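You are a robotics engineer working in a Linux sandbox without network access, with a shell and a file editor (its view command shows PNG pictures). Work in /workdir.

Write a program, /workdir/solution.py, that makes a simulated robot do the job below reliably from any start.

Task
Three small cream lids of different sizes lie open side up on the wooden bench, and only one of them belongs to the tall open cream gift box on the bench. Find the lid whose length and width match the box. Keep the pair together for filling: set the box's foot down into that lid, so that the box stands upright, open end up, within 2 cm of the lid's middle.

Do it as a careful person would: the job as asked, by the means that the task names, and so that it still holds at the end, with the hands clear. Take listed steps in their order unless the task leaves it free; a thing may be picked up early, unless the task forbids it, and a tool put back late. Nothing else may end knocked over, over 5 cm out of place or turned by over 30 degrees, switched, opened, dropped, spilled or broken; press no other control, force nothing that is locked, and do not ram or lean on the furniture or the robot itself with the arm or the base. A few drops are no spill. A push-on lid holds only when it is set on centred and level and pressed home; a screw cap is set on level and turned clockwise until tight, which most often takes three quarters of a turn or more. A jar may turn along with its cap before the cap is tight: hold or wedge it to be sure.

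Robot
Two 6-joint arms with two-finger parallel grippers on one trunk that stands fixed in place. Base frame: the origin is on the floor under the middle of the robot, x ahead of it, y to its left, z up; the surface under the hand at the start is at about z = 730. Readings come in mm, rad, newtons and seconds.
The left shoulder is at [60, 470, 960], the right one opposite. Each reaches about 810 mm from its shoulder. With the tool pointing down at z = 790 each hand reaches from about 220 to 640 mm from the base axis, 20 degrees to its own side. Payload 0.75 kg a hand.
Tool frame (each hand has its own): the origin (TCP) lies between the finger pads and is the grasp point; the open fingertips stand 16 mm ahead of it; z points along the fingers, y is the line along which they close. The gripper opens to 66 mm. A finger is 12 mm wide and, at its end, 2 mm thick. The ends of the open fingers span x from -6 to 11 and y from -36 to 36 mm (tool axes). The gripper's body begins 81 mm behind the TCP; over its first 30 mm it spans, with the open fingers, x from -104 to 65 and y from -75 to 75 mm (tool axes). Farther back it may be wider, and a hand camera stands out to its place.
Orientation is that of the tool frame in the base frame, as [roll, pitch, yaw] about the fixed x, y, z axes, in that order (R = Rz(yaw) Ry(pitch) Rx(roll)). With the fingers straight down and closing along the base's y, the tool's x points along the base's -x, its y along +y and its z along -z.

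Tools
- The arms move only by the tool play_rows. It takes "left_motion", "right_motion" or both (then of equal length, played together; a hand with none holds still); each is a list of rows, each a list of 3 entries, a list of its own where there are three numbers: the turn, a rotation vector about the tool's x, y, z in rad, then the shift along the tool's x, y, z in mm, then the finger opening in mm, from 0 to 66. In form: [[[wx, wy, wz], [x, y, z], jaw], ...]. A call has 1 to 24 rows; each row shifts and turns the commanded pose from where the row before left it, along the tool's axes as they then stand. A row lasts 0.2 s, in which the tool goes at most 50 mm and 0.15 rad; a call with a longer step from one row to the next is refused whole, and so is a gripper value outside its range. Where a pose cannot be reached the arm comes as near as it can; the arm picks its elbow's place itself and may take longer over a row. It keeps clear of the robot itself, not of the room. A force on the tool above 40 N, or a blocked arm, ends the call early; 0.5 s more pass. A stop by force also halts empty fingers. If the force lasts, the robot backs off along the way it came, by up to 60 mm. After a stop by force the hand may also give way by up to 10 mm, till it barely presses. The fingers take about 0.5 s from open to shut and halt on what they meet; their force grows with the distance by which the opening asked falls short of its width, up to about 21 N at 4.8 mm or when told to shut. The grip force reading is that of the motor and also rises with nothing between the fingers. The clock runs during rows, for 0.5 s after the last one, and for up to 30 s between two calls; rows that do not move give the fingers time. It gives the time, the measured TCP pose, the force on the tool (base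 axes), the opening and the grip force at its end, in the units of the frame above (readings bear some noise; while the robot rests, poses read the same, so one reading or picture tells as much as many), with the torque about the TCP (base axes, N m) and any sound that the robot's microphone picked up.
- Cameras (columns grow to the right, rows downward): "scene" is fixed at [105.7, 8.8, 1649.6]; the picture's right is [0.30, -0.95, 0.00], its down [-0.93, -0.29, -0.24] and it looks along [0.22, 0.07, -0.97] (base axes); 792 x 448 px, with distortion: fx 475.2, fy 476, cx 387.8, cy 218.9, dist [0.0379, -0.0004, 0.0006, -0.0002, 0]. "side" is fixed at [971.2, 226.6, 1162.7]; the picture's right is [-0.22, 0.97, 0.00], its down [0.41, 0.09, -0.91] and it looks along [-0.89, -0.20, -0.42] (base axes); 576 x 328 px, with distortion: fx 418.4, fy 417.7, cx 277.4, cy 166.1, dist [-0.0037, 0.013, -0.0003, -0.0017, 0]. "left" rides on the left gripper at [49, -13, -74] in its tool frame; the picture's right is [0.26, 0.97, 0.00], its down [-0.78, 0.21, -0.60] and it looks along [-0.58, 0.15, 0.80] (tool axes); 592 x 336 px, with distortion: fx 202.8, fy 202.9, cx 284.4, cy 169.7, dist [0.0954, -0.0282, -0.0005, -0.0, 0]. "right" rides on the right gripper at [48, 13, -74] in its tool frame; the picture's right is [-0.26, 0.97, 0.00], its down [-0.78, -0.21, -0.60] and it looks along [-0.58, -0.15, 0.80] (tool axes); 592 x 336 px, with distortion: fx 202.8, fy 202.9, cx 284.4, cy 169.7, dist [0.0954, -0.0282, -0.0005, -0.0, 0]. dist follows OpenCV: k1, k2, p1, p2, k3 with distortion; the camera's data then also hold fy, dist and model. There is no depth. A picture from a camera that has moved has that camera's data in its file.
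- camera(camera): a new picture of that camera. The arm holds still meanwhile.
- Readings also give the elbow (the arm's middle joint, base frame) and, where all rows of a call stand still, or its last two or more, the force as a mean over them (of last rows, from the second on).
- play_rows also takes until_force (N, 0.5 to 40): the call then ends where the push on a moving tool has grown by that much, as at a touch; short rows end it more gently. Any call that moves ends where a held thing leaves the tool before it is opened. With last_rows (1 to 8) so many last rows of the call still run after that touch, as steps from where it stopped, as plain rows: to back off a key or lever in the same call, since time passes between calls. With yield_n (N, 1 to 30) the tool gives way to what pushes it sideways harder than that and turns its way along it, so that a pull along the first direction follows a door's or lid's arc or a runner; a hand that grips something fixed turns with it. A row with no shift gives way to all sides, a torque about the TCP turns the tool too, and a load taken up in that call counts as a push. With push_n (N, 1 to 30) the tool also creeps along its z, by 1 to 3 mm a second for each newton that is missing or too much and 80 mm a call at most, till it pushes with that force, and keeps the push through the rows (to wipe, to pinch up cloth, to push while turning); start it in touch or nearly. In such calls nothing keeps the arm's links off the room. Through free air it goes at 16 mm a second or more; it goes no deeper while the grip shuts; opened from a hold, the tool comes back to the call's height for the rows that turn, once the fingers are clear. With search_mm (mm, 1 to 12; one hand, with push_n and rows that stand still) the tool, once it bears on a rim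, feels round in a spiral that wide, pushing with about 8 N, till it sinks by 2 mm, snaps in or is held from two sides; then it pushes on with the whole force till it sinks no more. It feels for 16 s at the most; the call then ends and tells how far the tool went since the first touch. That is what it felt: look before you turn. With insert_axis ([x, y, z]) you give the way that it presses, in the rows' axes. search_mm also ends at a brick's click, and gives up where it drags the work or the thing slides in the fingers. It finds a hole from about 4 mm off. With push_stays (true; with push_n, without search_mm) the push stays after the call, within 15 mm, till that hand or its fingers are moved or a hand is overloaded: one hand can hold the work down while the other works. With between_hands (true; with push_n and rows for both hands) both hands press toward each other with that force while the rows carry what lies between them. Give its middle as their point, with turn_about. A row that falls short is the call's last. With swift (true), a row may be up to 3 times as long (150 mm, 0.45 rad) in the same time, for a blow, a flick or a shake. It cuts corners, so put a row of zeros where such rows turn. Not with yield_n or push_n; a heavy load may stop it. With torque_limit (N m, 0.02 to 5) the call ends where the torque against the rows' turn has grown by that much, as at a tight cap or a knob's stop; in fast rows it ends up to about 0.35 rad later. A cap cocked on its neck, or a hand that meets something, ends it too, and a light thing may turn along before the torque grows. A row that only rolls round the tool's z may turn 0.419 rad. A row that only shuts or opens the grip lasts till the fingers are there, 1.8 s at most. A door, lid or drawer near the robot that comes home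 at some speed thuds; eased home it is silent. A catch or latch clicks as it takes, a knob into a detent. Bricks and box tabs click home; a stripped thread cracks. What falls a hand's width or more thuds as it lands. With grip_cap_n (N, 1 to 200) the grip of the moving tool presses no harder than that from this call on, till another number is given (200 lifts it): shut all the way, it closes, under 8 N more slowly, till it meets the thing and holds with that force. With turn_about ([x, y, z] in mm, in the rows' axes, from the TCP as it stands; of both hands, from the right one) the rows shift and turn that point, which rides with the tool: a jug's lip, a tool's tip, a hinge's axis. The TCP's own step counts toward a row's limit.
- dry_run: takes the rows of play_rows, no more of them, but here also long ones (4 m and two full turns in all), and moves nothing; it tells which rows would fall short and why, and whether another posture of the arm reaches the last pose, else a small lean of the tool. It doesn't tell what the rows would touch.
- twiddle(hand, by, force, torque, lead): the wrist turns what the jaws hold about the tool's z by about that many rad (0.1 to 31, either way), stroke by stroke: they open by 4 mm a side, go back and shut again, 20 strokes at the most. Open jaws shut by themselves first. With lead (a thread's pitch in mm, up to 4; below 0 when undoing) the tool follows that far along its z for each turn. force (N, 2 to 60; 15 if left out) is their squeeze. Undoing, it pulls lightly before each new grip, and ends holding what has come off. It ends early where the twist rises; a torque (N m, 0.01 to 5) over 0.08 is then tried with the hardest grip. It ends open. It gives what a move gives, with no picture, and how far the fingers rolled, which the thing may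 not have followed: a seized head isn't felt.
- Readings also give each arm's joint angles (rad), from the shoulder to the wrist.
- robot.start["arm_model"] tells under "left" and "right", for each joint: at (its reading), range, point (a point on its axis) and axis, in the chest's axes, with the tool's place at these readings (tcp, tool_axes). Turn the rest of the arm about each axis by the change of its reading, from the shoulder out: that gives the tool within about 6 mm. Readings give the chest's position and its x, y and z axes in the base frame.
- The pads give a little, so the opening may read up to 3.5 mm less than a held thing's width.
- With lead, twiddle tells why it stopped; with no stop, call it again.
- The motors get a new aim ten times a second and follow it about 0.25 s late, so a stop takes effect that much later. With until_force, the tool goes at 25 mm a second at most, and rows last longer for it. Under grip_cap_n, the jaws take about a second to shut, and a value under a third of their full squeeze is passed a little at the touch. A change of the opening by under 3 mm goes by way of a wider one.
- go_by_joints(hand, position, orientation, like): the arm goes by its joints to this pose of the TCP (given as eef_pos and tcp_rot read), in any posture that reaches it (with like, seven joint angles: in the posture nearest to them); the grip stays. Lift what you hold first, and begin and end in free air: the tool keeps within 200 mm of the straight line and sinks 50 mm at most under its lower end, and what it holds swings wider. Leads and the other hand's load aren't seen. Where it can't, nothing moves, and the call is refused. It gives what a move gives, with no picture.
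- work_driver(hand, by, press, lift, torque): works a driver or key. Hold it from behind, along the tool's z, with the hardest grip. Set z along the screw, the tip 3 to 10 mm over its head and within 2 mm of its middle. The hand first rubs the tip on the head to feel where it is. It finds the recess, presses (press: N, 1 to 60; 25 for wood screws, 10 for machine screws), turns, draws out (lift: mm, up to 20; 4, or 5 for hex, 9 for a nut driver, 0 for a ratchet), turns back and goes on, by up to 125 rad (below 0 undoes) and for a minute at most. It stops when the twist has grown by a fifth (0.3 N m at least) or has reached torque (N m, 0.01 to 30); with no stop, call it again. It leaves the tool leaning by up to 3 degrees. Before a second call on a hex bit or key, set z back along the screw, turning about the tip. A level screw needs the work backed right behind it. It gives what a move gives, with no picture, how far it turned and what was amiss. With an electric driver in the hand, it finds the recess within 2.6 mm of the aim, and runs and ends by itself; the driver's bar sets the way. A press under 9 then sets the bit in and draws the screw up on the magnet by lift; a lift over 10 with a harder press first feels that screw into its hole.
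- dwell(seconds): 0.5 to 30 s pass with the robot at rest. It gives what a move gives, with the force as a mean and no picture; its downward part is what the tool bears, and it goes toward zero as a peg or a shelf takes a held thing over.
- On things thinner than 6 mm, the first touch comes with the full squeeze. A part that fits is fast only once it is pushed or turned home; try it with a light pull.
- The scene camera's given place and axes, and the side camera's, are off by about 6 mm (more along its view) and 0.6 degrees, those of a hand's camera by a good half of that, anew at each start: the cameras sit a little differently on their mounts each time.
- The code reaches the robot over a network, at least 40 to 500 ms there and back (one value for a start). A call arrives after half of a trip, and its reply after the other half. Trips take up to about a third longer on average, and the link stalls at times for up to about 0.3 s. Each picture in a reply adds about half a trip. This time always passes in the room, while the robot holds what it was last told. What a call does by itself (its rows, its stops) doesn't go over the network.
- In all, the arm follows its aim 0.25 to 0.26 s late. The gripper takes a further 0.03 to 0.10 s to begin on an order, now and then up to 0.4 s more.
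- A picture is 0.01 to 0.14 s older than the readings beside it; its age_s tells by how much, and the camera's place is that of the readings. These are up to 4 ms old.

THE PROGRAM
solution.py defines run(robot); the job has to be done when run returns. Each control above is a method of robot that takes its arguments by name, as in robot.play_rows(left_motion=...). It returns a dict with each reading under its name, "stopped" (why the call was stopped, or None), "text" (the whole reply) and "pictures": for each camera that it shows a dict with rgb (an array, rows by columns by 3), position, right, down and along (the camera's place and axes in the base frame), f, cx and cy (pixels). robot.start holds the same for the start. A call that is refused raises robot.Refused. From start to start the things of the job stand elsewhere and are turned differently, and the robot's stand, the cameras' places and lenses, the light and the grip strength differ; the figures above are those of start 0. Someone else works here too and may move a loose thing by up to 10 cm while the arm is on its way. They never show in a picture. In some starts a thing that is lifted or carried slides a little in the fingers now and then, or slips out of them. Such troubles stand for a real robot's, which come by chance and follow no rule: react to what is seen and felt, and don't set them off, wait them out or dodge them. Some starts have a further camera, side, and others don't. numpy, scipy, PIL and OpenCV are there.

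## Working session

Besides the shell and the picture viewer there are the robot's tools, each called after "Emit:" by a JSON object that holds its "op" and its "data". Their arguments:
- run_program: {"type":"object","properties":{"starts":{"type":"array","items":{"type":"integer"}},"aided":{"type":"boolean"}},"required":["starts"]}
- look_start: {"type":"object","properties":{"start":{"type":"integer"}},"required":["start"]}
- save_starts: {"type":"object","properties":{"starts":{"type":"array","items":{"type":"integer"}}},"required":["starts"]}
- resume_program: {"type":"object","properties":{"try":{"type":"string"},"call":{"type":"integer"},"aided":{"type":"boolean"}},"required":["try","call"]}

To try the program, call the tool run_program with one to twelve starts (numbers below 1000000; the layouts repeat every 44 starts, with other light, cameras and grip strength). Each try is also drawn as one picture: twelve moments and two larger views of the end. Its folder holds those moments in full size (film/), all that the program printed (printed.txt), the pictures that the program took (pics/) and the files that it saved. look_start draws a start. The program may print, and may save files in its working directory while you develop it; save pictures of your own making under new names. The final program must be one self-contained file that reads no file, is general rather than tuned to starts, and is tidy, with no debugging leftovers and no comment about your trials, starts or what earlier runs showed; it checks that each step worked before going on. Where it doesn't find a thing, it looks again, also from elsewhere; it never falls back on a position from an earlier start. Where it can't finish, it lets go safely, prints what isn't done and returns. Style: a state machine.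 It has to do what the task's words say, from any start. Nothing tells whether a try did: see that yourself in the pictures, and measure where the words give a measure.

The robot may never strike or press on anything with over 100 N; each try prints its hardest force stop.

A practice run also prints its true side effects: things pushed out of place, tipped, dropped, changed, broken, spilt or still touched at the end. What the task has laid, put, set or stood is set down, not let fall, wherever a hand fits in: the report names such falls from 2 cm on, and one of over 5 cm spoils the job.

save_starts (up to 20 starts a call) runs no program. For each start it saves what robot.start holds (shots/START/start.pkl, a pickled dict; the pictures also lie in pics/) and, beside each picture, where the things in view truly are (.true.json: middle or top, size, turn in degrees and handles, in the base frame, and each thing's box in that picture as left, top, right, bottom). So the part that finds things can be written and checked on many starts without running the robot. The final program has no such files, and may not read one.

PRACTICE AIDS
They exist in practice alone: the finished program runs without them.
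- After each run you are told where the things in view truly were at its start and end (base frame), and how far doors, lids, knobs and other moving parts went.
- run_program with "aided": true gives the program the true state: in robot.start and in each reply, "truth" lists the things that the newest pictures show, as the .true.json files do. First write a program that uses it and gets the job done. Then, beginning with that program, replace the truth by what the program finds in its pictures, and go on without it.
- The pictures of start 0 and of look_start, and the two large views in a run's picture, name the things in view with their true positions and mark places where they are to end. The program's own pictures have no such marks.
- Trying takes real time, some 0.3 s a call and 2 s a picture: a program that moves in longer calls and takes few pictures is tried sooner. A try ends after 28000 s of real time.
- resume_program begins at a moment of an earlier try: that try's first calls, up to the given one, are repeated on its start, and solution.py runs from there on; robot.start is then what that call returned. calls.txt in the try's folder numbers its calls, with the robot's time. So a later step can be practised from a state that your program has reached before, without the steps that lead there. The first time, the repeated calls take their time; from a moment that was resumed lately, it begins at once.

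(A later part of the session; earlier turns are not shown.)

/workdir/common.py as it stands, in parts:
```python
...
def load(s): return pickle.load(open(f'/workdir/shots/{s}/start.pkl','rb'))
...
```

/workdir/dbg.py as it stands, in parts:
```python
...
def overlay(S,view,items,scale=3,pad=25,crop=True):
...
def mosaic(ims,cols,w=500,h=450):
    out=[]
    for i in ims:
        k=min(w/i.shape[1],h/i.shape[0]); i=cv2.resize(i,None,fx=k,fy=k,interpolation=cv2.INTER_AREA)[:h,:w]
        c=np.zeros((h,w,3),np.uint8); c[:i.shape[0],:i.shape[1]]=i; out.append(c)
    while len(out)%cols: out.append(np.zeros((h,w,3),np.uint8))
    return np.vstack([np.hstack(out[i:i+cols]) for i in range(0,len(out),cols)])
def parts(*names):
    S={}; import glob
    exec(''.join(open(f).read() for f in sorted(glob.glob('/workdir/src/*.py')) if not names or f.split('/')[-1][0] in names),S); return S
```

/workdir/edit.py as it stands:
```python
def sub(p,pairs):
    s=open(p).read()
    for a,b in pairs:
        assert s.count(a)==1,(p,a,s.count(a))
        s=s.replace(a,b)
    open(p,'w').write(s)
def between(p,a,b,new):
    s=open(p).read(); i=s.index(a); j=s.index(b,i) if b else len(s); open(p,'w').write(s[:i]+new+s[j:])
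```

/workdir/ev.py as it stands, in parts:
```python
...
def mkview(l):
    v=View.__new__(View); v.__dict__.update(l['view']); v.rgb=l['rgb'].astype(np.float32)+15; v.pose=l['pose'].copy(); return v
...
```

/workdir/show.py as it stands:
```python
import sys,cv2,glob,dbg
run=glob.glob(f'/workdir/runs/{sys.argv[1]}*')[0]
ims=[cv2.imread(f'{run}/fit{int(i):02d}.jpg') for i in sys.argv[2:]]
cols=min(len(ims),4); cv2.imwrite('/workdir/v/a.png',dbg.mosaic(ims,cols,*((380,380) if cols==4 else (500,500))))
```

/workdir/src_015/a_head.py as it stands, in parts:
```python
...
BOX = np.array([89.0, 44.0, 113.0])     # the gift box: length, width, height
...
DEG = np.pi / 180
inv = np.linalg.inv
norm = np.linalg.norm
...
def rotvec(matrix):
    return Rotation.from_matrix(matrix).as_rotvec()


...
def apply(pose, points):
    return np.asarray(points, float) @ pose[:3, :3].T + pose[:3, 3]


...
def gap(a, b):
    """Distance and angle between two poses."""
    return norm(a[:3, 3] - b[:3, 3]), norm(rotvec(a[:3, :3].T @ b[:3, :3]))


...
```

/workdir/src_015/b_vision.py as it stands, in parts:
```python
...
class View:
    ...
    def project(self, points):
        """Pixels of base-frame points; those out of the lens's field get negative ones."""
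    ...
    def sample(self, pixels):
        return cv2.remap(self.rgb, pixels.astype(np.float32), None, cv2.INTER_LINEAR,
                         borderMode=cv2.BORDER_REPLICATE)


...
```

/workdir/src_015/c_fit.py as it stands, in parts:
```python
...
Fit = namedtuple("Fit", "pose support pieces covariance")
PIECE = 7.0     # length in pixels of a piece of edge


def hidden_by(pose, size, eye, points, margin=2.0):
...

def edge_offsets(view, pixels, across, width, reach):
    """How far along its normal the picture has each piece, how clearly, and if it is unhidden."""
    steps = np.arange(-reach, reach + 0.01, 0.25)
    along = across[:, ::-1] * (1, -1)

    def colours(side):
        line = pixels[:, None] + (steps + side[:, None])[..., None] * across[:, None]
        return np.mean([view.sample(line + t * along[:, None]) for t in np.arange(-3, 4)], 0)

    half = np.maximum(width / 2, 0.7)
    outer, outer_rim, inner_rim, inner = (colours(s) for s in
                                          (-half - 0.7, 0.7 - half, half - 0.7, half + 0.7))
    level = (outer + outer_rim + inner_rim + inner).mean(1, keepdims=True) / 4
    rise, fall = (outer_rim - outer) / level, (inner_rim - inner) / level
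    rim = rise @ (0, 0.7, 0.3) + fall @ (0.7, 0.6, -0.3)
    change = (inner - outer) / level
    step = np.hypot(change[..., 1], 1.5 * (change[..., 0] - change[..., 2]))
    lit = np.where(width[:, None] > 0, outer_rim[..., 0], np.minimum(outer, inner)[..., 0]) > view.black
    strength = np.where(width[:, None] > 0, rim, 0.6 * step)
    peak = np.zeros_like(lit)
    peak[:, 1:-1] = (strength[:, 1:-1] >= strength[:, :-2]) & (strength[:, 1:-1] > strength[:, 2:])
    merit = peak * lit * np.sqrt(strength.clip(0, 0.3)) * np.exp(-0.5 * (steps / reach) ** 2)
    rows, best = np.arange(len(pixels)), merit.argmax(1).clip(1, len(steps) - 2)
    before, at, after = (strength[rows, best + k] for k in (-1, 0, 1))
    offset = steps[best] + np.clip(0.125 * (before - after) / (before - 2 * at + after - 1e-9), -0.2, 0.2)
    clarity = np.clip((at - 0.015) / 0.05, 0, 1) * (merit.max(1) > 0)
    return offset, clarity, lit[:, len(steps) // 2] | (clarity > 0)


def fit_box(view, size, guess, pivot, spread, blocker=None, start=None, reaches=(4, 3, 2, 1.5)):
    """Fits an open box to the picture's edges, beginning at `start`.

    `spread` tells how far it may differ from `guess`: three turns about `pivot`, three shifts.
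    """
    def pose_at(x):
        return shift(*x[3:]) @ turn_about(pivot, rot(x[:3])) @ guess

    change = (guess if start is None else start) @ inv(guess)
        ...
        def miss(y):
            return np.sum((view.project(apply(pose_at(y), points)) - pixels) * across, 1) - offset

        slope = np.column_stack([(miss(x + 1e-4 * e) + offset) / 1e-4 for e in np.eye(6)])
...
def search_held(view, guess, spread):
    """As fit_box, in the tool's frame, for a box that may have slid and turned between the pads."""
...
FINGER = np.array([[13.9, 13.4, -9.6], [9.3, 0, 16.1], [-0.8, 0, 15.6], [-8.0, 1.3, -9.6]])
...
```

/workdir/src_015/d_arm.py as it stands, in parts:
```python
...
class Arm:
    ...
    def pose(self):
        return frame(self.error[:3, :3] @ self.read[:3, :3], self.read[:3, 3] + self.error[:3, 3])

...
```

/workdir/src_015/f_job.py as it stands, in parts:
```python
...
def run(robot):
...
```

View /workdir/v/a.png

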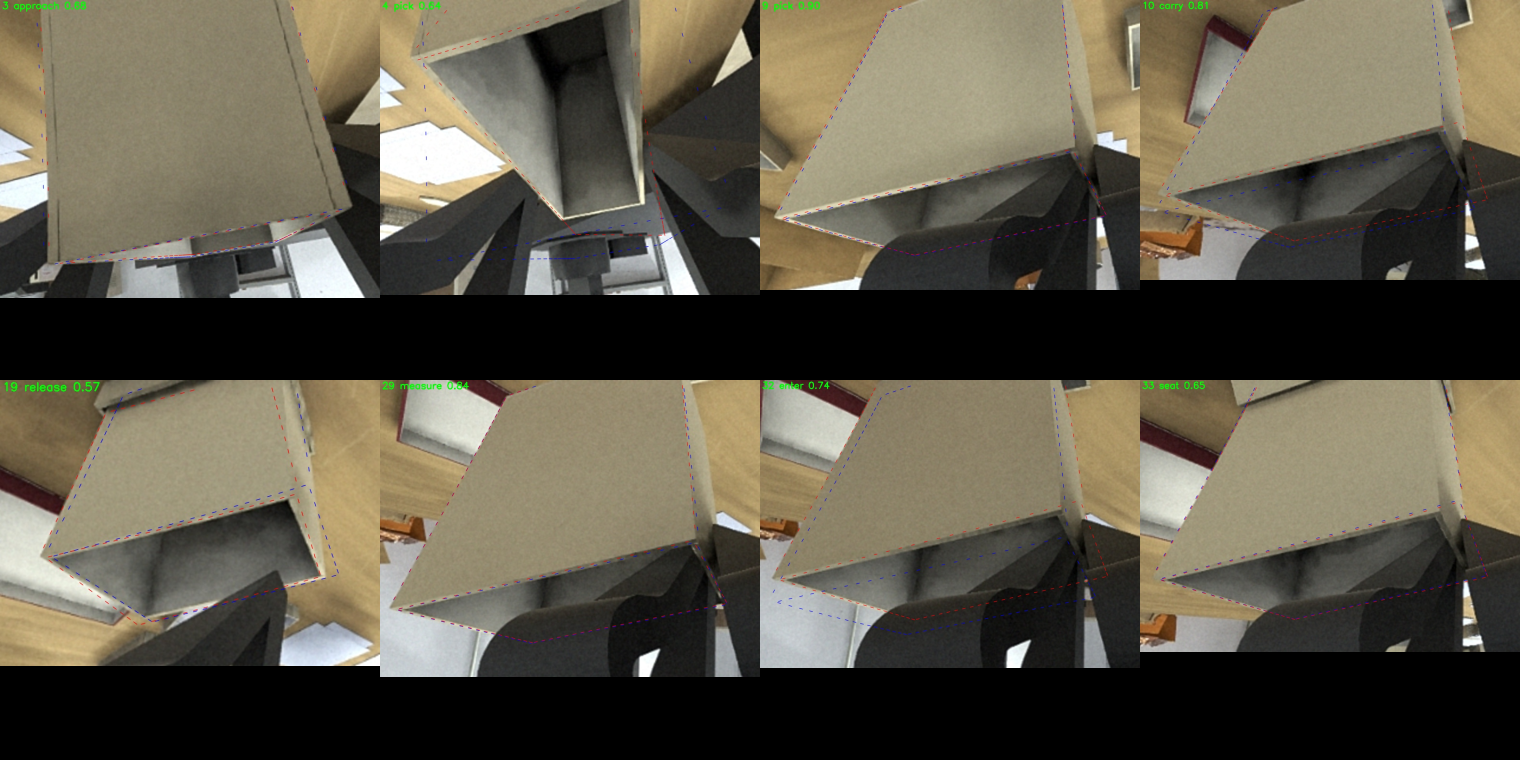

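```bash
cd /workdir
cat > slides.py <<'E'
import sys,glob,re,numpy as np
for d in sorted(sum([glob.glob(f'/workdir/runs/{a}*') for a in sys.argv[1:]],[])):
    last=None; st=''; out=[]; g=''
    try: L=open(d+'/out.txt').read().splitlines()
    except: continue
    for l in L:
        if l.startswith('STATE'): st=l.split()[1]
        if 'plan left' in l or 'plan right' in l: g=' '.join(l.split()[1:6:2]); out.append('|'+g)
        if st=='pick' and l.startswith('STATE'): last=np.zeros(6)
        if 'in hand' in l and last is not None:
            v=np.array([float(x) for x in re.findall(r'-?\d+\.\d*',l)[:6]])
            if np.linalg.norm(v[:3]-last[:3])>4: out.append(f"{st}{np.round(v-last).astype(int)}")
            last=v
    print(d.split('/')[-1],' '.join(out))
E
python3 slides.py 012 013 015 016 017 | tr -s ' '
```

```text
012_start10 |left 44.0 30
012_start5 |right 2.0 25
012_start7 |right 2.0 30
012_start9 |right 2.0 25
013_start11 |right 2.0 30 pick[ 0 0 -4 0 0 0]
013_start12 |left 44.0 20 measure[1 0 7 0 0 0] |left 44.0 20 pick[ -2 -2 -12 0 1 -1] measure[-3 -4 2 -1 1 -1] measure[ 3 4 -2 1 -1 1] |left 44.0 20
013_start13 |right 44.0 40 lift_out[-4 -1 2 1 -1 -1] put_back[-3 0 4 -1 -3 -1] |right 44.0 30 pick[-3 3 -1 0 0 1]
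013_start14 |right 44.0 30 |right 44.0 30 pick[-2 4 1 -1 0 0] |right 44.0 30 pick[1 3 2 0 0 0] |right 44.0 30 pick[ 2 3 -4 0 -1 0] measure[-1 0 5 0 -1 0] measure[ 4 -2 0 2 0 0] |right 44.0 30
013_start2 |right 44.0 40 pick[-4 1 -3 0 0 -2] carry[ 4 -2 0 0 -1 0]
013_start3 |left 44.0 20 |left 44.0 20
013_start4 |left 44.0 30 |left 44.0 30
013_start8 |right 2.0 30 |right 2.0 30
015_start8 |right 2.0 30
016_start12 |left 44.0 20 pick[ 2 -1 7 0 1 0]
016_start13 |right 44.0 40 carry[-1 5 4 1 1 4]
016_start14 |right 44.0 30 pick[2 3 8 0 5 0] carry[1 0 4 0 2 0]
016_start3 |left 44.0 20
016_start4 |left 44.0 30 pick[0 0 4 0 0 0] carry[0 0 7 0 1 0]
017_start15 |right 2.0 20 pick[ 0 7 8 -2 1 0]
017_start17 |right 2.0 20
017_start18 |right 2.0 30
017_start19 |right 44.0 40 pick[ 6 1 20 -13 19 -7] |right 2.0 25 pick[0 1 4 0 0 0] carry[ 6 4 1 -2 0 0] enter[ 6 6 5 1 1 -1]
017_start20 |right 2.0 25
017_start21 |right 44.0 20 pick[0 0 6 0 0 0] carry[0 0 7 0 0 0]
017_start22 |right 44.0 30
017_start23 |right 2.0 30 carry[ 0 1 6 -3 0 0]
```

```bash
cd /workdir && cat t_held.py | head -40; cat edit.py; cat dbg.py | head -50
```

```text
# re-run the in-hand search on logged pictures; optionally with perturbed guesses
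import pickle,sys,glob,time,numpy as np,cv2,dbg
from multiprocessing import Pool
from ev import mkview
S=dbg.parts(); globals().update(S)
np.set_printoptions(precision=1,suppress=True,linewidth=200)
SP=np.array([2.5*DEG,12*DEG,2.5*DEG,10,2,10])
def cases(run):
    L=pickle.load(open(run+'/log.pkl','rb')); F=[l for l in L if l['kind']=='fit']
    last=None
    for l in L:
        if l['kind']=='camera': last=l
        if l['kind']=='fit' and l['state'] not in('approach','release') and l['args'][0][2]>50 and l['args'][4] is None:
            i=[k for k,f in enumerate(F) if f is l][0]
            yield run,i,l,last['args']['camera']
MOUNT={s:Arm(type('R',(),{'start':pickle.load(open('shots/0/start.pkl','rb'))}),s).mount for s in SHOULDER}
def prep(l,side):
    v=mkview(l)
    if l['fn']=='search_held': return v,l['args'][1]
    tool=frame((v.pose@inv(MOUNT[side]))[:3,:3],l['args'][2]); v.pose=inv(tool)@v.pose
    return v,inv(tool)@l['args'][1]
def one(c):
    run,i,l,side=c; v,g=prep(l,side); t=time.time(); f=search_held(v,g,SP); t=time.time()-t
    D=inv(f.pose)[:3,3]-inv(g)[:3,3]
    im=dbg.overlay(S,v,[(BOX,g,None,(255,0,0)),(BOX,f.pose,None,(0,0,255))],pad=30).copy(); cv2.putText(im,f'{run[5:]} {i} {f.support:.2f}',(5,22),0,0.8,(0,255,0),2)
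    return f'{run[5:]} #{i} {l["state"][:6]:6} old {l["fit"][1]:.2f} new {f.support:.2f}/{f.pieces:.0f} slide {D} turn {rotvec((f.pose@inv(g))[:3,:3])/DEG} {t:.1f}s',im,l['fit'][1],f.support
if __name__=='__main__':
    C=[c for r in sorted(sum([glob.glob(f'runs/{a}*') for a in sys.argv[1:]],[])) for c in cases(r)]
    with Pool(4) as P: R=P.map(one,C)
    bad=[r for r in R if min(r[2],r[3])<0.62]
    print(len(R),'cases',len(bad),'weak'); [print(r[0]) for r in bad]
    pickle.dump([r[1] for r in bad],open('v/held.pkl','wb'))
def sub(p,pairs):
    s=open(p).read()
    for a,b in pairs:
        assert s.count(a)==1,(p,a,s.count(a))
        s=s.replace(a,b)
    open(p,'w').write(s)
def between(p,a,b,new):
    s=open(p).read(); i=s.index(a); j=s.index(b,i) if b else len(s); open(p,'w').write(s[:i]+new+s[j:])
import numpy as np, cv2
def overlay(S,view,items,scale=3,pad=25,crop=True):
    im=cv2.resize((view.rgb-15).clip(0,255).astype(np.uint8)[:,:,::-1].copy(),None,fx=scale,fy=scale,interpolation=cv2.INTER_CUBIC); allp=[]
    for size,pose,blk,col in items:
        pts,ac,w=S['outline'](view,size,pose,blk)
        px=view.project(S['apply'](pose,pts)); allp.append(px)
        for p,a in zip(px,ac):
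            t=np.array([a[1],-a[0]])*1.5; q=(p+0.5)*scale-0.5
            cv2.line(im,tuple(np.round((q-t*scale)*16).astype(int)),tuple(np.round((q+t*scale)*16).astype(int)),col,1,cv2.LINE_AA,4)
    p=np.concatenate(allp)
    if crop and len(p):
        lo=np.maximum(p.min(0)-pad,0).astype(int)*scale; hi=(p.max(0)+pad).astype(int)*scale
        im=im[lo[1]:hi[1],lo[0]:hi[0]]
    return im
def mosaic(ims,cols,w=500,h=450):
    out=[]
    for i in ims:
        k=min(w/i.shape[1],h/i.shape[0]); i=cv2.resize(i,None,fx=k,fy=k,interpolation=cv2.INTER_AREA)[:h,:w]
        c=np.zeros((h,w,3),np.uint8); c[:i.shape[0],:i.shape[1]]=i; out.append(c)
    while len(out)%cols: out.append(np.zeros((h,w,3),np.uint8))
    return np.vstack([np.hstack(out[i:i+cols]) for i in range(0,len(out),cols)])
def parts(*names):
    S={}; import glob
    exec(''.join(open(f).read() for f in sorted(glob.glob('/workdir/src/*.py')) if not names or f.split('/')[-1][0] in names),S); return S
```

```bash
cd /workdir && cat > t_held.py <<'E'
# replay the in-hand fits of logged runs as a chain with another prior
import pickle,sys,glob,time,numpy as np,cv2,dbg
from multiprocessing import Pool
from ev import mkview
S=dbg.parts(); globals().update(S)
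np.set_printoptions(precision=1,suppress=True,linewidth=200)
SP=np.array([0.6*DEG,12*DEG,0.6*DEG,10,0.3,10])
def one(run):
    L=pickle.load(open(run+'/log.pkl','rb')); F=[l for l in L if l['kind']=='fit']; out=[]; g=None
    for i,l in enumerate(F):
        if l['state']=='approach': g=None
        if l['fn']!='<lambda>' and l['fn']!='search_held': continue
        v=mkview(l)
        if g is None: g=l['fit'][0]; continue
        f=search_held(v,g,SP); D=inv(f.pose)[:3,3]-inv(g)[:3,3]
        if abs(f.support-l['fit'][1])>0.03 or norm(D)>2 or gap(f.pose,l['fit'][0])[0]>2:
            out.append(f'{run[5:]} #{i} {l["state"][:6]:6} old {l["fit"][1]:.2f}/{l["fit"][2]:.0f} new {f.support:.2f}/{f.pieces:.0f} slide {D} turn {rotvec((f.pose@inv(g))[:3,:3])/DEG} vs old {f.pose[:3,3]-l["fit"][0][:3,3]}')
        if f.support>0.5 and gap(f.pose,g)[0]>1.5: g=f.pose
    return out
if __name__=='__main__':
    R=sorted(sum([glob.glob(f'runs/{a}*') for a in sys.argv[1:]],[]))
    with Pool(4) as P:
        for o in P.map(one,R): o and print('\n'.join(o))
E
python3 t_held.py 015 016 017
```

```text
015_start8 #5 carry  old 0.75/45 new 0.85/49 slide [0.  0.1 0.2] turn [-0.2  0.  -0.1] vs old [-0.7  0.1  0.5]
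015_start8 #12 enter  old 0.73/43 new 0.91/49 slide [0.1 0.1 0.1] turn [-0.2  0.  -0.2] vs old [-0.5 -0.2  0.3]
016_start13 #5 carry  old 0.75/53 new 0.64/45 slide [2.1 0.4 3.7] turn [ 0.6 -1.  -1.5] vs old [ 1.8  4.4 -1.4]
016_start13 #6 measur old 0.73/55 new 0.69/51 slide [-0.1  0.1 -0.2] turn [ 0.3 -0.1 -0.1] vs old [ 1.4  2.8 -1.5]
016_start13 #9 measur old 0.77/57 new 0.69/52 slide [-0.1  0.3 -0.1] turn [ 0.5 -0.2  0.2] vs old [ 1.5  3.6 -1.6]
016_start13 #12 enter  old 0.76/55 new 0.66/48 slide [ 0.1 -0.2 -0.2] turn [ 0.1 -0.1 -0.5] vs old [ 1.8  3.4 -1.8]
016_start13 #13 seat   old 0.69/51 new 0.63/47 slide [-1.3  0.   0.2] turn [ 0.3 -0.1  0.3] vs old [ 0.6  4.1 -0.3]
016_start14 #5 carry  old 0.75/67 new 0.75/67 slide [ 1.2 -0.3  4.5] turn [-0.5 -1.7 -0.2] vs old [-0.  -0.2  0.1]
016_start3 #13 seat   old 0.78/83 new 0.78/83 slide [ 2.8 -0.1 -0.4] turn [  0.2 -10.6   0. ] vs old [-0.  0. -0.]
016_start4 #5 carry  old 0.89/75 new 0.89/75 slide [ 0.5 -0.2  7.1] turn [-0.1 -1.2  0.5] vs old [ 0. -0. -0.]
017_start19 #10 carry  old 0.81/61 new 0.82/64 slide [0.2 0.9 3.9] turn [ 0.1 -1.9  0. ] vs old [-0.7 -5.1  3.1]
017_start19 #11 measur old 0.80/58 new 0.88/69 slide [-0.   0.2 -0.2] turn [-0.2 -0.   0. ] vs old [-0.9 -5.5  3.4]
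017_start19 #14 measur old 0.82/60 new 0.89/70 slide [-0.   0.1 -0.1] turn [-0.1 -0.   0. ] vs old [-0.7 -5.2  3.2]
017_start19 #17 enter  old 0.82/61 new 0.88/69 slide [-0.   0.2 -0.2] turn [-0.2  0.  -0. ] vs old [-0.9 -5.8  3.5]
017_start19 #18 seat   old 0.72/55 new 0.75/55 slide [-0.4 -0.2 -0. ] turn [-0.7  0.6  0.6] vs old [ 0.  -3.8  2.4]
017_start19 #32 enter  old 0.74/54 new 0.67/51 slide [0.9 2.3 8.1] turn [ 1.   0.4 -0.5] vs old [-1.5 -6.4  3.8]
017_start19 #33 seat   old 0.65/47 new 0.62/46 slide [ 0.2 -0.4 -0.3] turn [ 0.  -0.1  0.2] vs old [-1.8 -7.   4.1]
017_start19 #34 lift_o old 0.71/52 new 0.68/51 slide [ 0.5 -0.  -0.8] turn [0.2 0.  0. ] vs old [-1.9 -6.9  4. ]
017_start19 #35 measur old 0.72/51 new 0.77/57 slide [ 0.7 -0.7 -1.7] turn [-0.   0.2  0.9] vs old [-1.7 -4.9  3.1]
017_start19 #38 measur old 0.70/50 new 0.79/59 slide [ 0.2  0.3 -0.3] turn [-0.3  0.1 -0.1] vs old [-1.3 -4.2  2.7]
017_start19 #41 enter  old 0.70/51 new 0.77/57 slide [ 0.2  0.3 -0.2] turn [-0.2  0.1 -0.1] vs old [-1.5 -4.5  2.9]
017_start19 #42 seat   old 0.71/51 new 0.79/58 slide [-0.2  0.  -0.2] turn [-1.3  0.9  0.4] vs old [-1.6 -5.4  3.4]
017_start21 #5 carry  old 0.80/74 new 0.80/74 slide [ 0.1 -0.2  7.3] turn [-0.4  0.1 -0.1] vs old [ 0.  -0.1  0. ]
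017_start22 #6 measur old 0.71/51 new 0.71/50 slide [ 2.4 -1.2 -0.8] turn [-0.3 -0.2 -0.4] vs old [-0. -0.  0.]
017_start23 #5 carry  old 0.94/66 new 0.93/66 slide [-0.   1.   5.9] turn [ 0.1 -3.3  0. ] vs old [ 0.   0.1 -0. ]
017_start23 #9 measur old 0.73/50 new 0.72/50 slide [ 0.   0.3 -0.2] turn [ 0.  -0.1 -0.2] vs old [-0.4 -1.8  1.1]
```

```bash
cd /workdir && sed -i 's/^SP=.*/SP=np.array([0.3*DEG,12*DEG,0.3*DEG,10,0.08,10])/' t_held.py && python3 t_held.py 016_start13 016_start14 017_start19 017_start23 017_start22; python3 show.py 016_start13 3 4 5 12
```

```text
016_start13 #5 carry  old 0.75/53 new 0.62/44 slide [2.3 0.1 3.7] turn [ 0.2 -1.  -1.6] vs old [ 1.9  5.  -1.5]
016_start13 #6 measur old 0.73/55 new 0.67/50 slide [-0.   0.  -0.1] turn [ 0.2 -0.1 -0.3] vs old [ 1.6  3.3 -1.6]
016_start13 #9 measur old 0.77/57 new 0.66/49 slide [-0.   0.  -0.1] turn [ 0.3 -0.1 -0.4] vs old [ 1.8  4.1 -1.8]
016_start13 #12 enter  old 0.76/55 new 0.65/48 slide [-0.  -0.  -0.2] turn [ 0.4 -0.  -0.4] vs old [ 1.8  3.6 -1.9]
016_start13 #13 seat   old 0.69/51 new 0.65/47 slide [ 0. -0.  0.] turn [ 0.  -0.1 -0.2] vs old [ 1.8  4.6 -1.4]
016_start14 #5 carry  old 0.75/67 new 0.70/64 slide [ 1.  -0.1  4.8] turn [-0.  -1.7 -0.1] vs old [ 0.  -1.2  0.3]
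017_start19 #10 carry  old 0.81/61 new 0.82/64 slide [0.  0.7 4. ] turn [ 0.2 -1.9  0. ] vs old [-0.7 -5.3  3.2]
017_start19 #11 measur old 0.80/58 new 0.87/69 slide [ 0.   0.2 -0.2] turn [-0.2 -0.   0. ] vs old [-1.  -5.7  3.5]
017_start19 #14 measur old 0.82/60 new 0.89/69 slide [ 0.   0.1 -0.1] turn [-0.1 -0.   0. ] vs old [-0.8 -5.4  3.3]
017_start19 #17 enter  old 0.82/61 new 0.87/69 slide [ 0.   0.2 -0.2] turn [-0.2  0.  -0. ] vs old [-1.  -6.   3.6]
017_start19 #18 seat   old 0.72/55 new 0.73/54 slide [-0.1  0.1 -0.3] turn [-0.9  0.7  0.5] vs old [ 0.2 -3.6  2.2]
017_start19 #32 enter  old 0.74/54 new 0.84/65 slide [0.1 1.7 7.3] turn [0.3 0.8 0.1] vs old [-1.4 -5.5  3.5]
017_start19 #33 seat   old 0.65/47 new 0.75/57 slide [-0.1  0.1 -0.7] turn [-0.5  0.  -0. ] vs old [-1.4 -5.7  3.6]
017_start19 #34 lift_o old 0.71/52 new 0.81/62 slide [-0.   0.  -0.8] turn [-0.   0.1 -0. ] vs old [-1.8 -6.2  3.8]
017_start19 #35 measur old 0.72/51 new 0.82/61 slide [ 0.1 -0.2 -0.7] turn [0.1 0.  0.1] vs old [-1.6 -5.7  3.6]
017_start19 #38 measur old 0.70/50 new 0.84/63 slide [-0.   0.1 -0.9] turn [-0.1  0.1 -0. ] vs old [-1.3 -5.2  3.3]
017_start19 #41 enter  old 0.70/51 new 0.80/60 slide [ 0.  -0.2 -0.6] turn [0.2 0.  0.1] vs old [-1.6 -5.8  3.6]
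017_start19 #42 seat   old 0.71/51 new 0.81/60 slide [-0.1  0.1 -1. ] turn [-1.4  0.9  0.4] vs old [-1.4 -6.   3.7]
017_start22 #6 measur old 0.71/51 new 0.64/48 slide [ 0.5 -0.  -0.3] turn [ 0.3 -0.4  0.2] vs old [-1.8 -1.8  1.5]
017_start22 #9 measur old 0.69/48 new 0.66/49 slide [ 0.5 -0.  -0.3] turn [ 0.2 -0.4  0.2] vs old [-1.9 -1.8  1.6]
017_start22 #12 enter  old 0.69/47 new 0.64/47 slide [ 0.6  0.  -0.3] turn [ 0.1 -0.4  0.2] vs old [-1.6 -1.6  1.3]
017_start22 #13 seat   old 0.74/56 new 0.65/51 slide [ 0.7 -0.  -0.3] turn [-0.4 -0.8 -0.3] vs old [-1.7 -0.9  1.4]
017_start23 #5 carry  old 0.94/66 new 0.94/66 slide [-0.   1.1  5.8] turn [ 0.1 -3.3 -0. ] vs old [ 0.   0.1 -0.1]
017_start23 #9 measur old 0.73/50 new 0.71/50 slide [ 0.   0.3 -0.2] turn [ 0.  -0.  -0.2] vs old [-0.3 -1.7  1.1]
```

View /workdir/v/a.png

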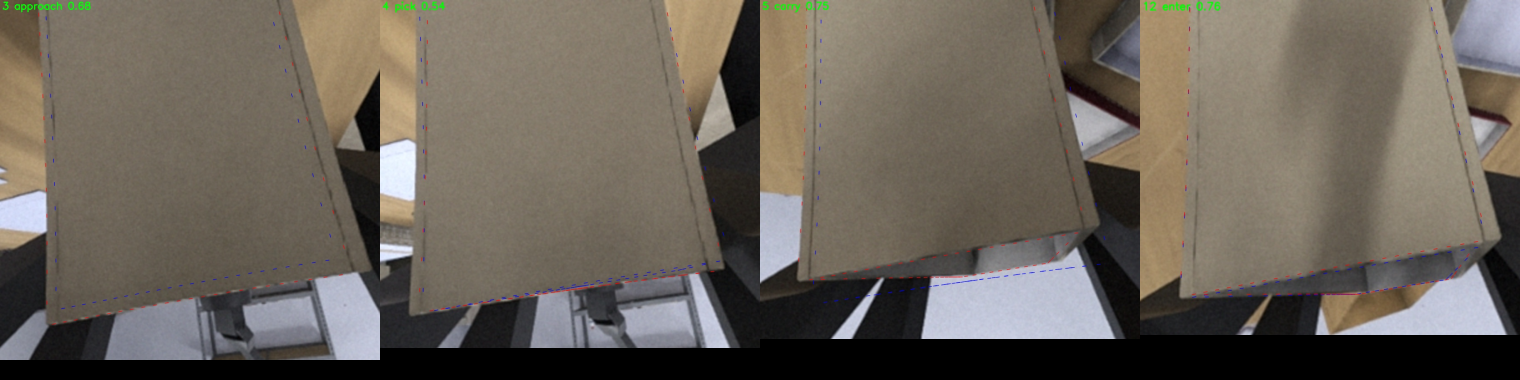

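```bash
cd /workdir && python3 - <<'E'
from edit import *
sub('src/c_fit.py',[
('def edge_offsets(view, pixels, across, width, reach):\n    """How far along its normal the picture has each piece, how clearly, and if it is unhidden."""\n    steps',
 'def edge_offsets(view, points, across, width, reach):\n    """How far along its normal the picture has each piece, how clearly, and if it is unhidden."""\n    pixels = view.project(points)\n    steps'),
('''    change = (inner - outer) / level
    step = np.hypot(change[..., 1], 1.5 * (change[..., 0] - change[..., 2]))
''','''    # From close by the card's seams show as thin lines; only a true edge parts what lies farther off.
    wide = np.maximum(1.1 * view.focal[0] / norm(points - view.eye, axis=1), half + 0.7)
    changes = np.array([inner - outer, colours(wide) - colours(-wide)]) / level
    near, far = np.hypot(changes[..., 1], 1.5 * (changes[..., 0] - changes[..., 2]))
    step = np.sqrt(near * np.minimum(near, far)) if SEAM == 1 else near * np.clip(2 * far / (near + 1e-6), 0, 1) ** 2 if SEAM == 2 else near
'''),
('edge_offsets(view, pixels, across, width, reach)\n\n        def miss','edge_offsets(view, apply(pose_at(x), points), across, width, reach)\n\n        def miss'),
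('PIECE = 7.0 ','SEAM = 2\nPIECE = 7.0 ')])
E
cat > t_seam.py <<'E'
# loose in-hand fits from the nominal grasp: a good edge finder gives y, rx, rz near 0 in the tool frame
import pickle,sys,glob,time,numpy as np,cv2,dbg
from multiprocessing import Pool
from ev import mkview
S=dbg.parts(); globals().update(S)
np.set_printoptions(precision=1,suppress=True,linewidth=200)
SP=np.array([2.5*DEG,12*DEG,2.5*DEG,10,2,10])
def one(run):
    L=pickle.load(open(run+'/log.pkl','rb')); F=[l for l in L if l['kind']=='fit' and l['fn'] in('<lambda>','search_held')][:5]
    if 'start19' in run: F=[l for l in L if l['kind']=='fit' and l['fn'] in('<lambda>','search_held')][1:6]
    s=run[5:].ljust(12)
    for m in (0,1,2):
        S['SEAM']=m; r=[]
        for l in F:
            f=search_held(mkview(l),l['args'][1],SP); P=f.pose; ax=np.argmax(abs(P[1,:3])); T=inv(P)
            y=T[1,3] if ax==1 else T[0,3]+43.5
            a=P[:3,ax]*np.sign(P[1,ax]); r.append((y,a[2]/DEG,a[0]/DEG,f.support))
        r=np.array(r); s+=f' | {r[:,:3].mean(0)} sd {r[:,:3].std(0).max():.1f} s{r[:,3].mean():.2f}'
    return s
if __name__=='__main__':
    R=sorted(sum([glob.glob(f'runs/{a}*') for a in sys.argv[1:]],[]))
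    with Pool(4) as P: print('\n'.join(P.map(one,R)))
E
python3 t_seam.py 015 016 017
```

```text
015_start8   | [ 0.9  0.3 -0.3] sd 0.7 s0.84 | [ 0.9  0.3 -0.3] sd 0.7 s0.84 | [ 0.9  0.3 -0.3] sd 0.7 s0.84
016_start12  | [-0.8 -0.1  0.1] sd 0.2 s0.76 | [-0.8 -0.1  0.1] sd 0.2 s0.76 | [-0.8 -0.1  0.1] sd 0.2 s0.76
016_start13  | [ 2.8  0.5 -1.9] sd 1.7 s0.71 | [ 2.6  0.6 -1.9] sd 1.5 s0.69 | [ 2.7  0.9 -2.2] sd 1.5 s0.68
016_start14  | [ 3.2 -0.3 -0. ] sd 0.3 s0.73 | [ 3.2 -0.2 -0. ] sd 0.6 s0.74 | [ 3.2 -0.2 -0. ] sd 0.6 s0.74
016_start3   | [-0.7  0.3  0. ] sd 0.0 s0.78 | [-0.7  0.3  0. ] sd 0.1 s0.78 | [-0.7  0.3  0. ] sd 0.0 s0.78
016_start4   | [-0.3  0.3 -0. ] sd 0.2 s0.87 | [-0.3  0.3 -0. ] sd 0.2 s0.87 | [-0.3  0.3 -0. ] sd 0.2 s0.87
017_start15  | [-0.2  0.1 -0.3] sd 0.3 s0.87 | [-0.2  0.1 -0.3] sd 0.3 s0.87 | [-0.2  0.1 -0.3] sd 0.3 s0.87
017_start17  | [ 0.3  0.7 -0.1] sd 0.3 s0.79 | [ 0.3  0.7 -0.1] sd 0.3 s0.78 | [ 0.3  0.7 -0.1] sd 0.3 s0.78
017_start18  | [-0.3  0.6 -0.4] sd 0.5 s0.84 | [-0.3  0.6 -0.4] sd 0.5 s0.84 | [-0.3  0.6 -0.4] sd 0.5 s0.84
017_start19  | [4.9 0.1 0.1] sd 2.5 s0.83 | [4.9 0.2 0.1] sd 2.5 s0.83 | [4.9 0.1 0.1] sd 2.5 s0.83
017_start20  | [ 0.3  0.4 -0.7] sd 0.5 s0.80 | [ 0.3  0.4 -0.7] sd 0.5 s0.80 | [ 0.3  0.4 -0.7] sd 0.5 s0.80
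017_start21  | [ 0.2 -0.1 -0.1] sd 0.1 s0.75 | [ 0.2 -0.2 -0.1] sd 0.1 s0.75 | [ 0.2 -0.1 -0.1] sd 0.1 s0.75
017_start22  | [-0.   0.3  0.3] sd 0.7 s0.73 | [-0.6  0.2  0.5] sd 0.2 s0.72 | [-0.6  0.2  0.5] sd 0.2 s0.73
017_start23  | [ 0.2 -0.6  0.3] sd 0.3 s0.80 | [ 0.1 -0.6  0.3] sd 0.3 s0.80 | [ 0.2 -0.6  0.3] sd 0.3 s0.80
```

```bash
cd /workdir && cat > t_one.py <<'E'
import pickle,sys,glob,numpy as np,cv2,dbg
from ev import mkview
S=dbg.parts(); globals().update(S)
np.set_printoptions(precision=1,suppress=True,linewidth=200)
SP=np.array([2.5*DEG,12*DEG,2.5*DEG,10,2,10]); ims=[]
for a in sys.argv[1:]:
    r,i=a.split(':'); L=pickle.load(open(glob.glob(f'runs/{r}*')[0]+'/log.pkl','rb')); l=[l for l in L if l['kind']=='fit'][int(i)]
    v=mkview(l); f=search_held(v,l['args'][1],SP); print(a,f.support,inv(f.pose)[:3,3],'eye',v.eye)
    im=dbg.overlay(S,v,[(BOX,f.pose,None,(0,0,255))],crop=False,scale=2)
    for sd in(1,-1):
        c=(FINGER+(0,42.7/2,0))*(1,sd,1); cv2.polylines(im,[np.round(v.project(c)*2).astype(np.int32)],False,(0,255,0),1)
    ims.append(im)
cv2.imwrite('v/a.png',dbg.mosaic(ims,2,790,450))
E
python3 t_one.py 016_start13:4 016_start13:5 016_start14:5 016_start4:5
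```

```text
016_start13:4 0.4947349185873162 [ 0.9 -0.3 92.7] eye [ 49.3  13.8 -67.7]
016_start13:5 0.7453530890844475 [ 1.6  2.7 96.4] eye [ 49.3  13.8 -67.7]
016_start14:5 0.75270599602288 [  3.4   3.  105.7] eye [ 47.6  12.7 -73.9]
016_start4:5 0.8873107586620322 [  0.5  -0.3 104.6] eye [ 44.6 -10.8 -74.9]
```

View /workdir/v/a.png

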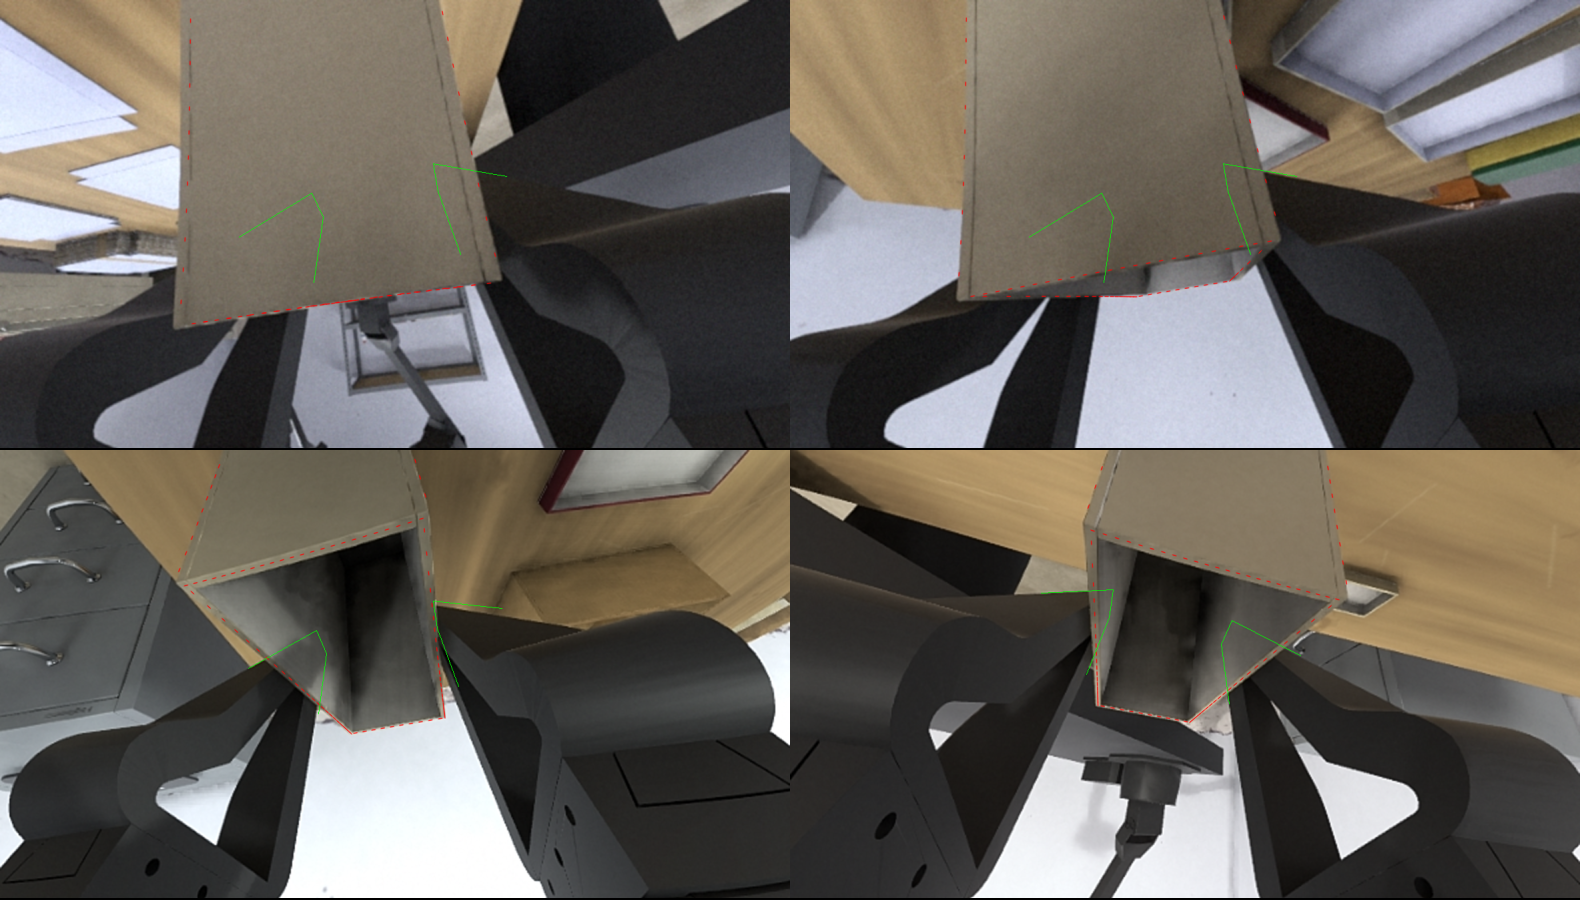

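```bash
cd /workdir && python3 - <<'E'
from edit import *
between('src/c_fit.py','def edge_offsets(','def fit_box(','''def edge_offsets(view, pixels, across, width, grain, reach):
    """How many grains along its normal the picture has each piece, how clearly, and if it is unhidden."""
    steps = np.arange(-reach, reach + 0.01, 0.25)
    along = across[:, ::-1] * (1, -1)

    def colours(side):
        line = pixels[:, None] + (steps * grain[:, None] + side[:, None])[..., None] * across[:, None]
        return np.mean([view.sample(line + t * along[:, None]) for t in np.arange(-3, 4)], 0)

    half = np.maximum(width / 2, 0.7)
    outer, outer_rim, inner_rim, inner = (colours(s) for s in
                                          (-half - 0.7, 0.7 - half, half - 0.7, half + 0.7))
    level = (outer + outer_rim + inner_rim + inner).mean(1, keepdims=True) / 4
    rise, fall = (outer_rim - outer) / level, (inner_rim - inner) / level
    rim = rise @ (0, 0.7, 0.3) + fall @ (0.7, 0.6, -0.3)
    # From close by the card's seams show as thin lines; only a true edge also parts what lies farther off.
    changes = np.array([inner - outer, colours(2.5 * grain - 1.1) - colours(1.1 - 2.5 * grain)]) / level
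    near, far = np.hypot(changes[..., 1], 1.5 * (changes[..., 0] - changes[..., 2]))
    step = near * np.minimum(2 * far / (near + 1e-6), 1) ** 2
    lit = np.where(width[:, None] > 0, outer_rim[..., 0], np.minimum(outer, inner)[..., 0]) > view.black
    strength = np.where(width[:, None] > 0, rim, 0.6 * step)
    peak = np.zeros_like(lit)
    peak[:, 1:-1] = (strength[:, 1:-1] >= strength[:, :-2]) & (strength[:, 1:-1] > strength[:, 2:])
    merit = peak * lit * np.sqrt(strength.clip(0, 0.3)) * np.exp(-0.5 * (steps / reach) ** 2)
    rows, best = np.arange(len(pixels)), merit.argmax(1).clip(1, len(steps) - 2)
    before, at, after = (strength[rows, best + k] for k in (-1, 0, 1))
    offset = steps[best] + np.clip(0.125 * (before - after) / (before - 2 * at + after - 1e-9), -0.2, 0.2)
    clarity = np.clip((at - 0.015) / 0.05, 0, 1) * (merit.max(1) > 0)
    return offset, clarity, lit[:, len(steps) // 2] | (clarity > 0)


''')
sub('src/c_fit.py',[
('''        offset, clarity, unhidden = edge_offsets(view, apply(pose_at(x), points), across, width, reach)
''','''        grain = np.maximum(GRAIN * view.focal[0] / norm(apply(pose_at(x), points) - view.eye, axis=1), 1)
        offset, clarity, unhidden = edge_offsets(view, pixels, across, width, grain, reach)
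'''),
('* across, 1) - offset\n','* across, 1) / grain - offset\n'),
('SEAM = 2\nPIECE = 7.0     # length in pixels of a piece of edge\n','PIECE = 7.0     # length in pixels of a piece of edge\nGRAIN = 0.6     # edges are placed in pixels, or in steps of so many mm where those are greater\n')])
E
sed -i "s/for m in (0,1,2):/for m in (0.01,0.6,0.9):/; s/S\['SEAM'\]=m/S['GRAIN']=m/" t_seam.py; python3 t_seam.py 015 016 017
```

```text
015_start8   | [ 0.9  0.3 -0.3] sd 0.7 s0.84 | [ 0.8  0.2 -0.1] sd 0.5 s0.88 | [ 0.8  0.3 -0.2] sd 0.4 s0.89
016_start12  | [-0.8 -0.1  0.1] sd 0.2 s0.76 | [-0.8 -0.1 -0. ] sd 0.2 s0.80 | [-0.8 -0.1 -0.1] sd 0.2 s0.84
016_start13  | [ 2.8  0.5 -1.9] sd 1.7 s0.71 | [ 0.7 -0.3 -0.7] sd 0.9 s0.79 | [ 0.1 -1.1 -0.3] sd 0.7 s0.85
016_start14  | [ 3.2 -0.3 -0. ] sd 0.3 s0.73 | [ 3.2 -0.3  0. ] sd 0.6 s0.76 | [ 3.1 -0.4  0.1] sd 0.7 s0.81
016_start3   | [-0.7  0.3  0. ] sd 0.0 s0.78 | [-0.6  0.3 -0.2] sd 0.2 s0.84 | [-0.7  0.2 -0.1] sd 0.1 s0.89
016_start4   | [-0.3  0.3 -0. ] sd 0.2 s0.87 | [-0.3  0.3 -0.1] sd 0.2 s0.91 | [-0.3  0.3 -0.1] sd 0.1 s0.94
017_start15  | [-0.2  0.1 -0.3] sd 0.3 s0.87 | [-0.2  0.1 -0.3] sd 0.3 s0.88 | [-0.1  0.1 -0.3] sd 0.3 s0.90
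017_start17  | [ 0.3  0.7 -0.1] sd 0.3 s0.79 | [-0.3  1.1 -0.5] sd 1.2 s0.81 | [ 0.4  0.9 -0.7] sd 0.3 s0.77
017_start18  | [-0.3  0.6 -0.4] sd 0.5 s0.84 | [-0.3  0.6 -0.4] sd 0.5 s0.88 | [-0.3  0.6 -0.5] sd 0.4 s0.87
017_start19  | [4.9 0.1 0.1] sd 2.5 s0.83 | [5.2 0.2 0.5] sd 2.6 s0.81 | [5.1 0.2 0.6] sd 2.6 s0.84
017_start20  | [ 0.3  0.4 -0.7] sd 0.5 s0.80 | [ 0.2  0.3 -0.5] sd 0.1 s0.84 | [ 0.3  0.3 -0.7] sd 0.3 s0.89
017_start21  | [ 0.2 -0.1 -0.1] sd 0.1 s0.75 | [ 0.1 -0.1 -0.1] sd 0.1 s0.79 | [ 0.1 -0.1 -0.1] sd 0.1 s0.83
017_start22  | [-0.   0.3  0.3] sd 0.7 s0.73 | [-0.5  0.2  0.5] sd 0.2 s0.77 | [-0.5  0.2  0.5] sd 0.1 s0.82
017_start23  | [ 0.2 -0.6  0.3] sd 0.3 s0.80 | [ 0.3 -0.6  0.4] sd 0.4 s0.84 | [ 0.3 -0.6  0.4] sd 0.4 s0.88
```

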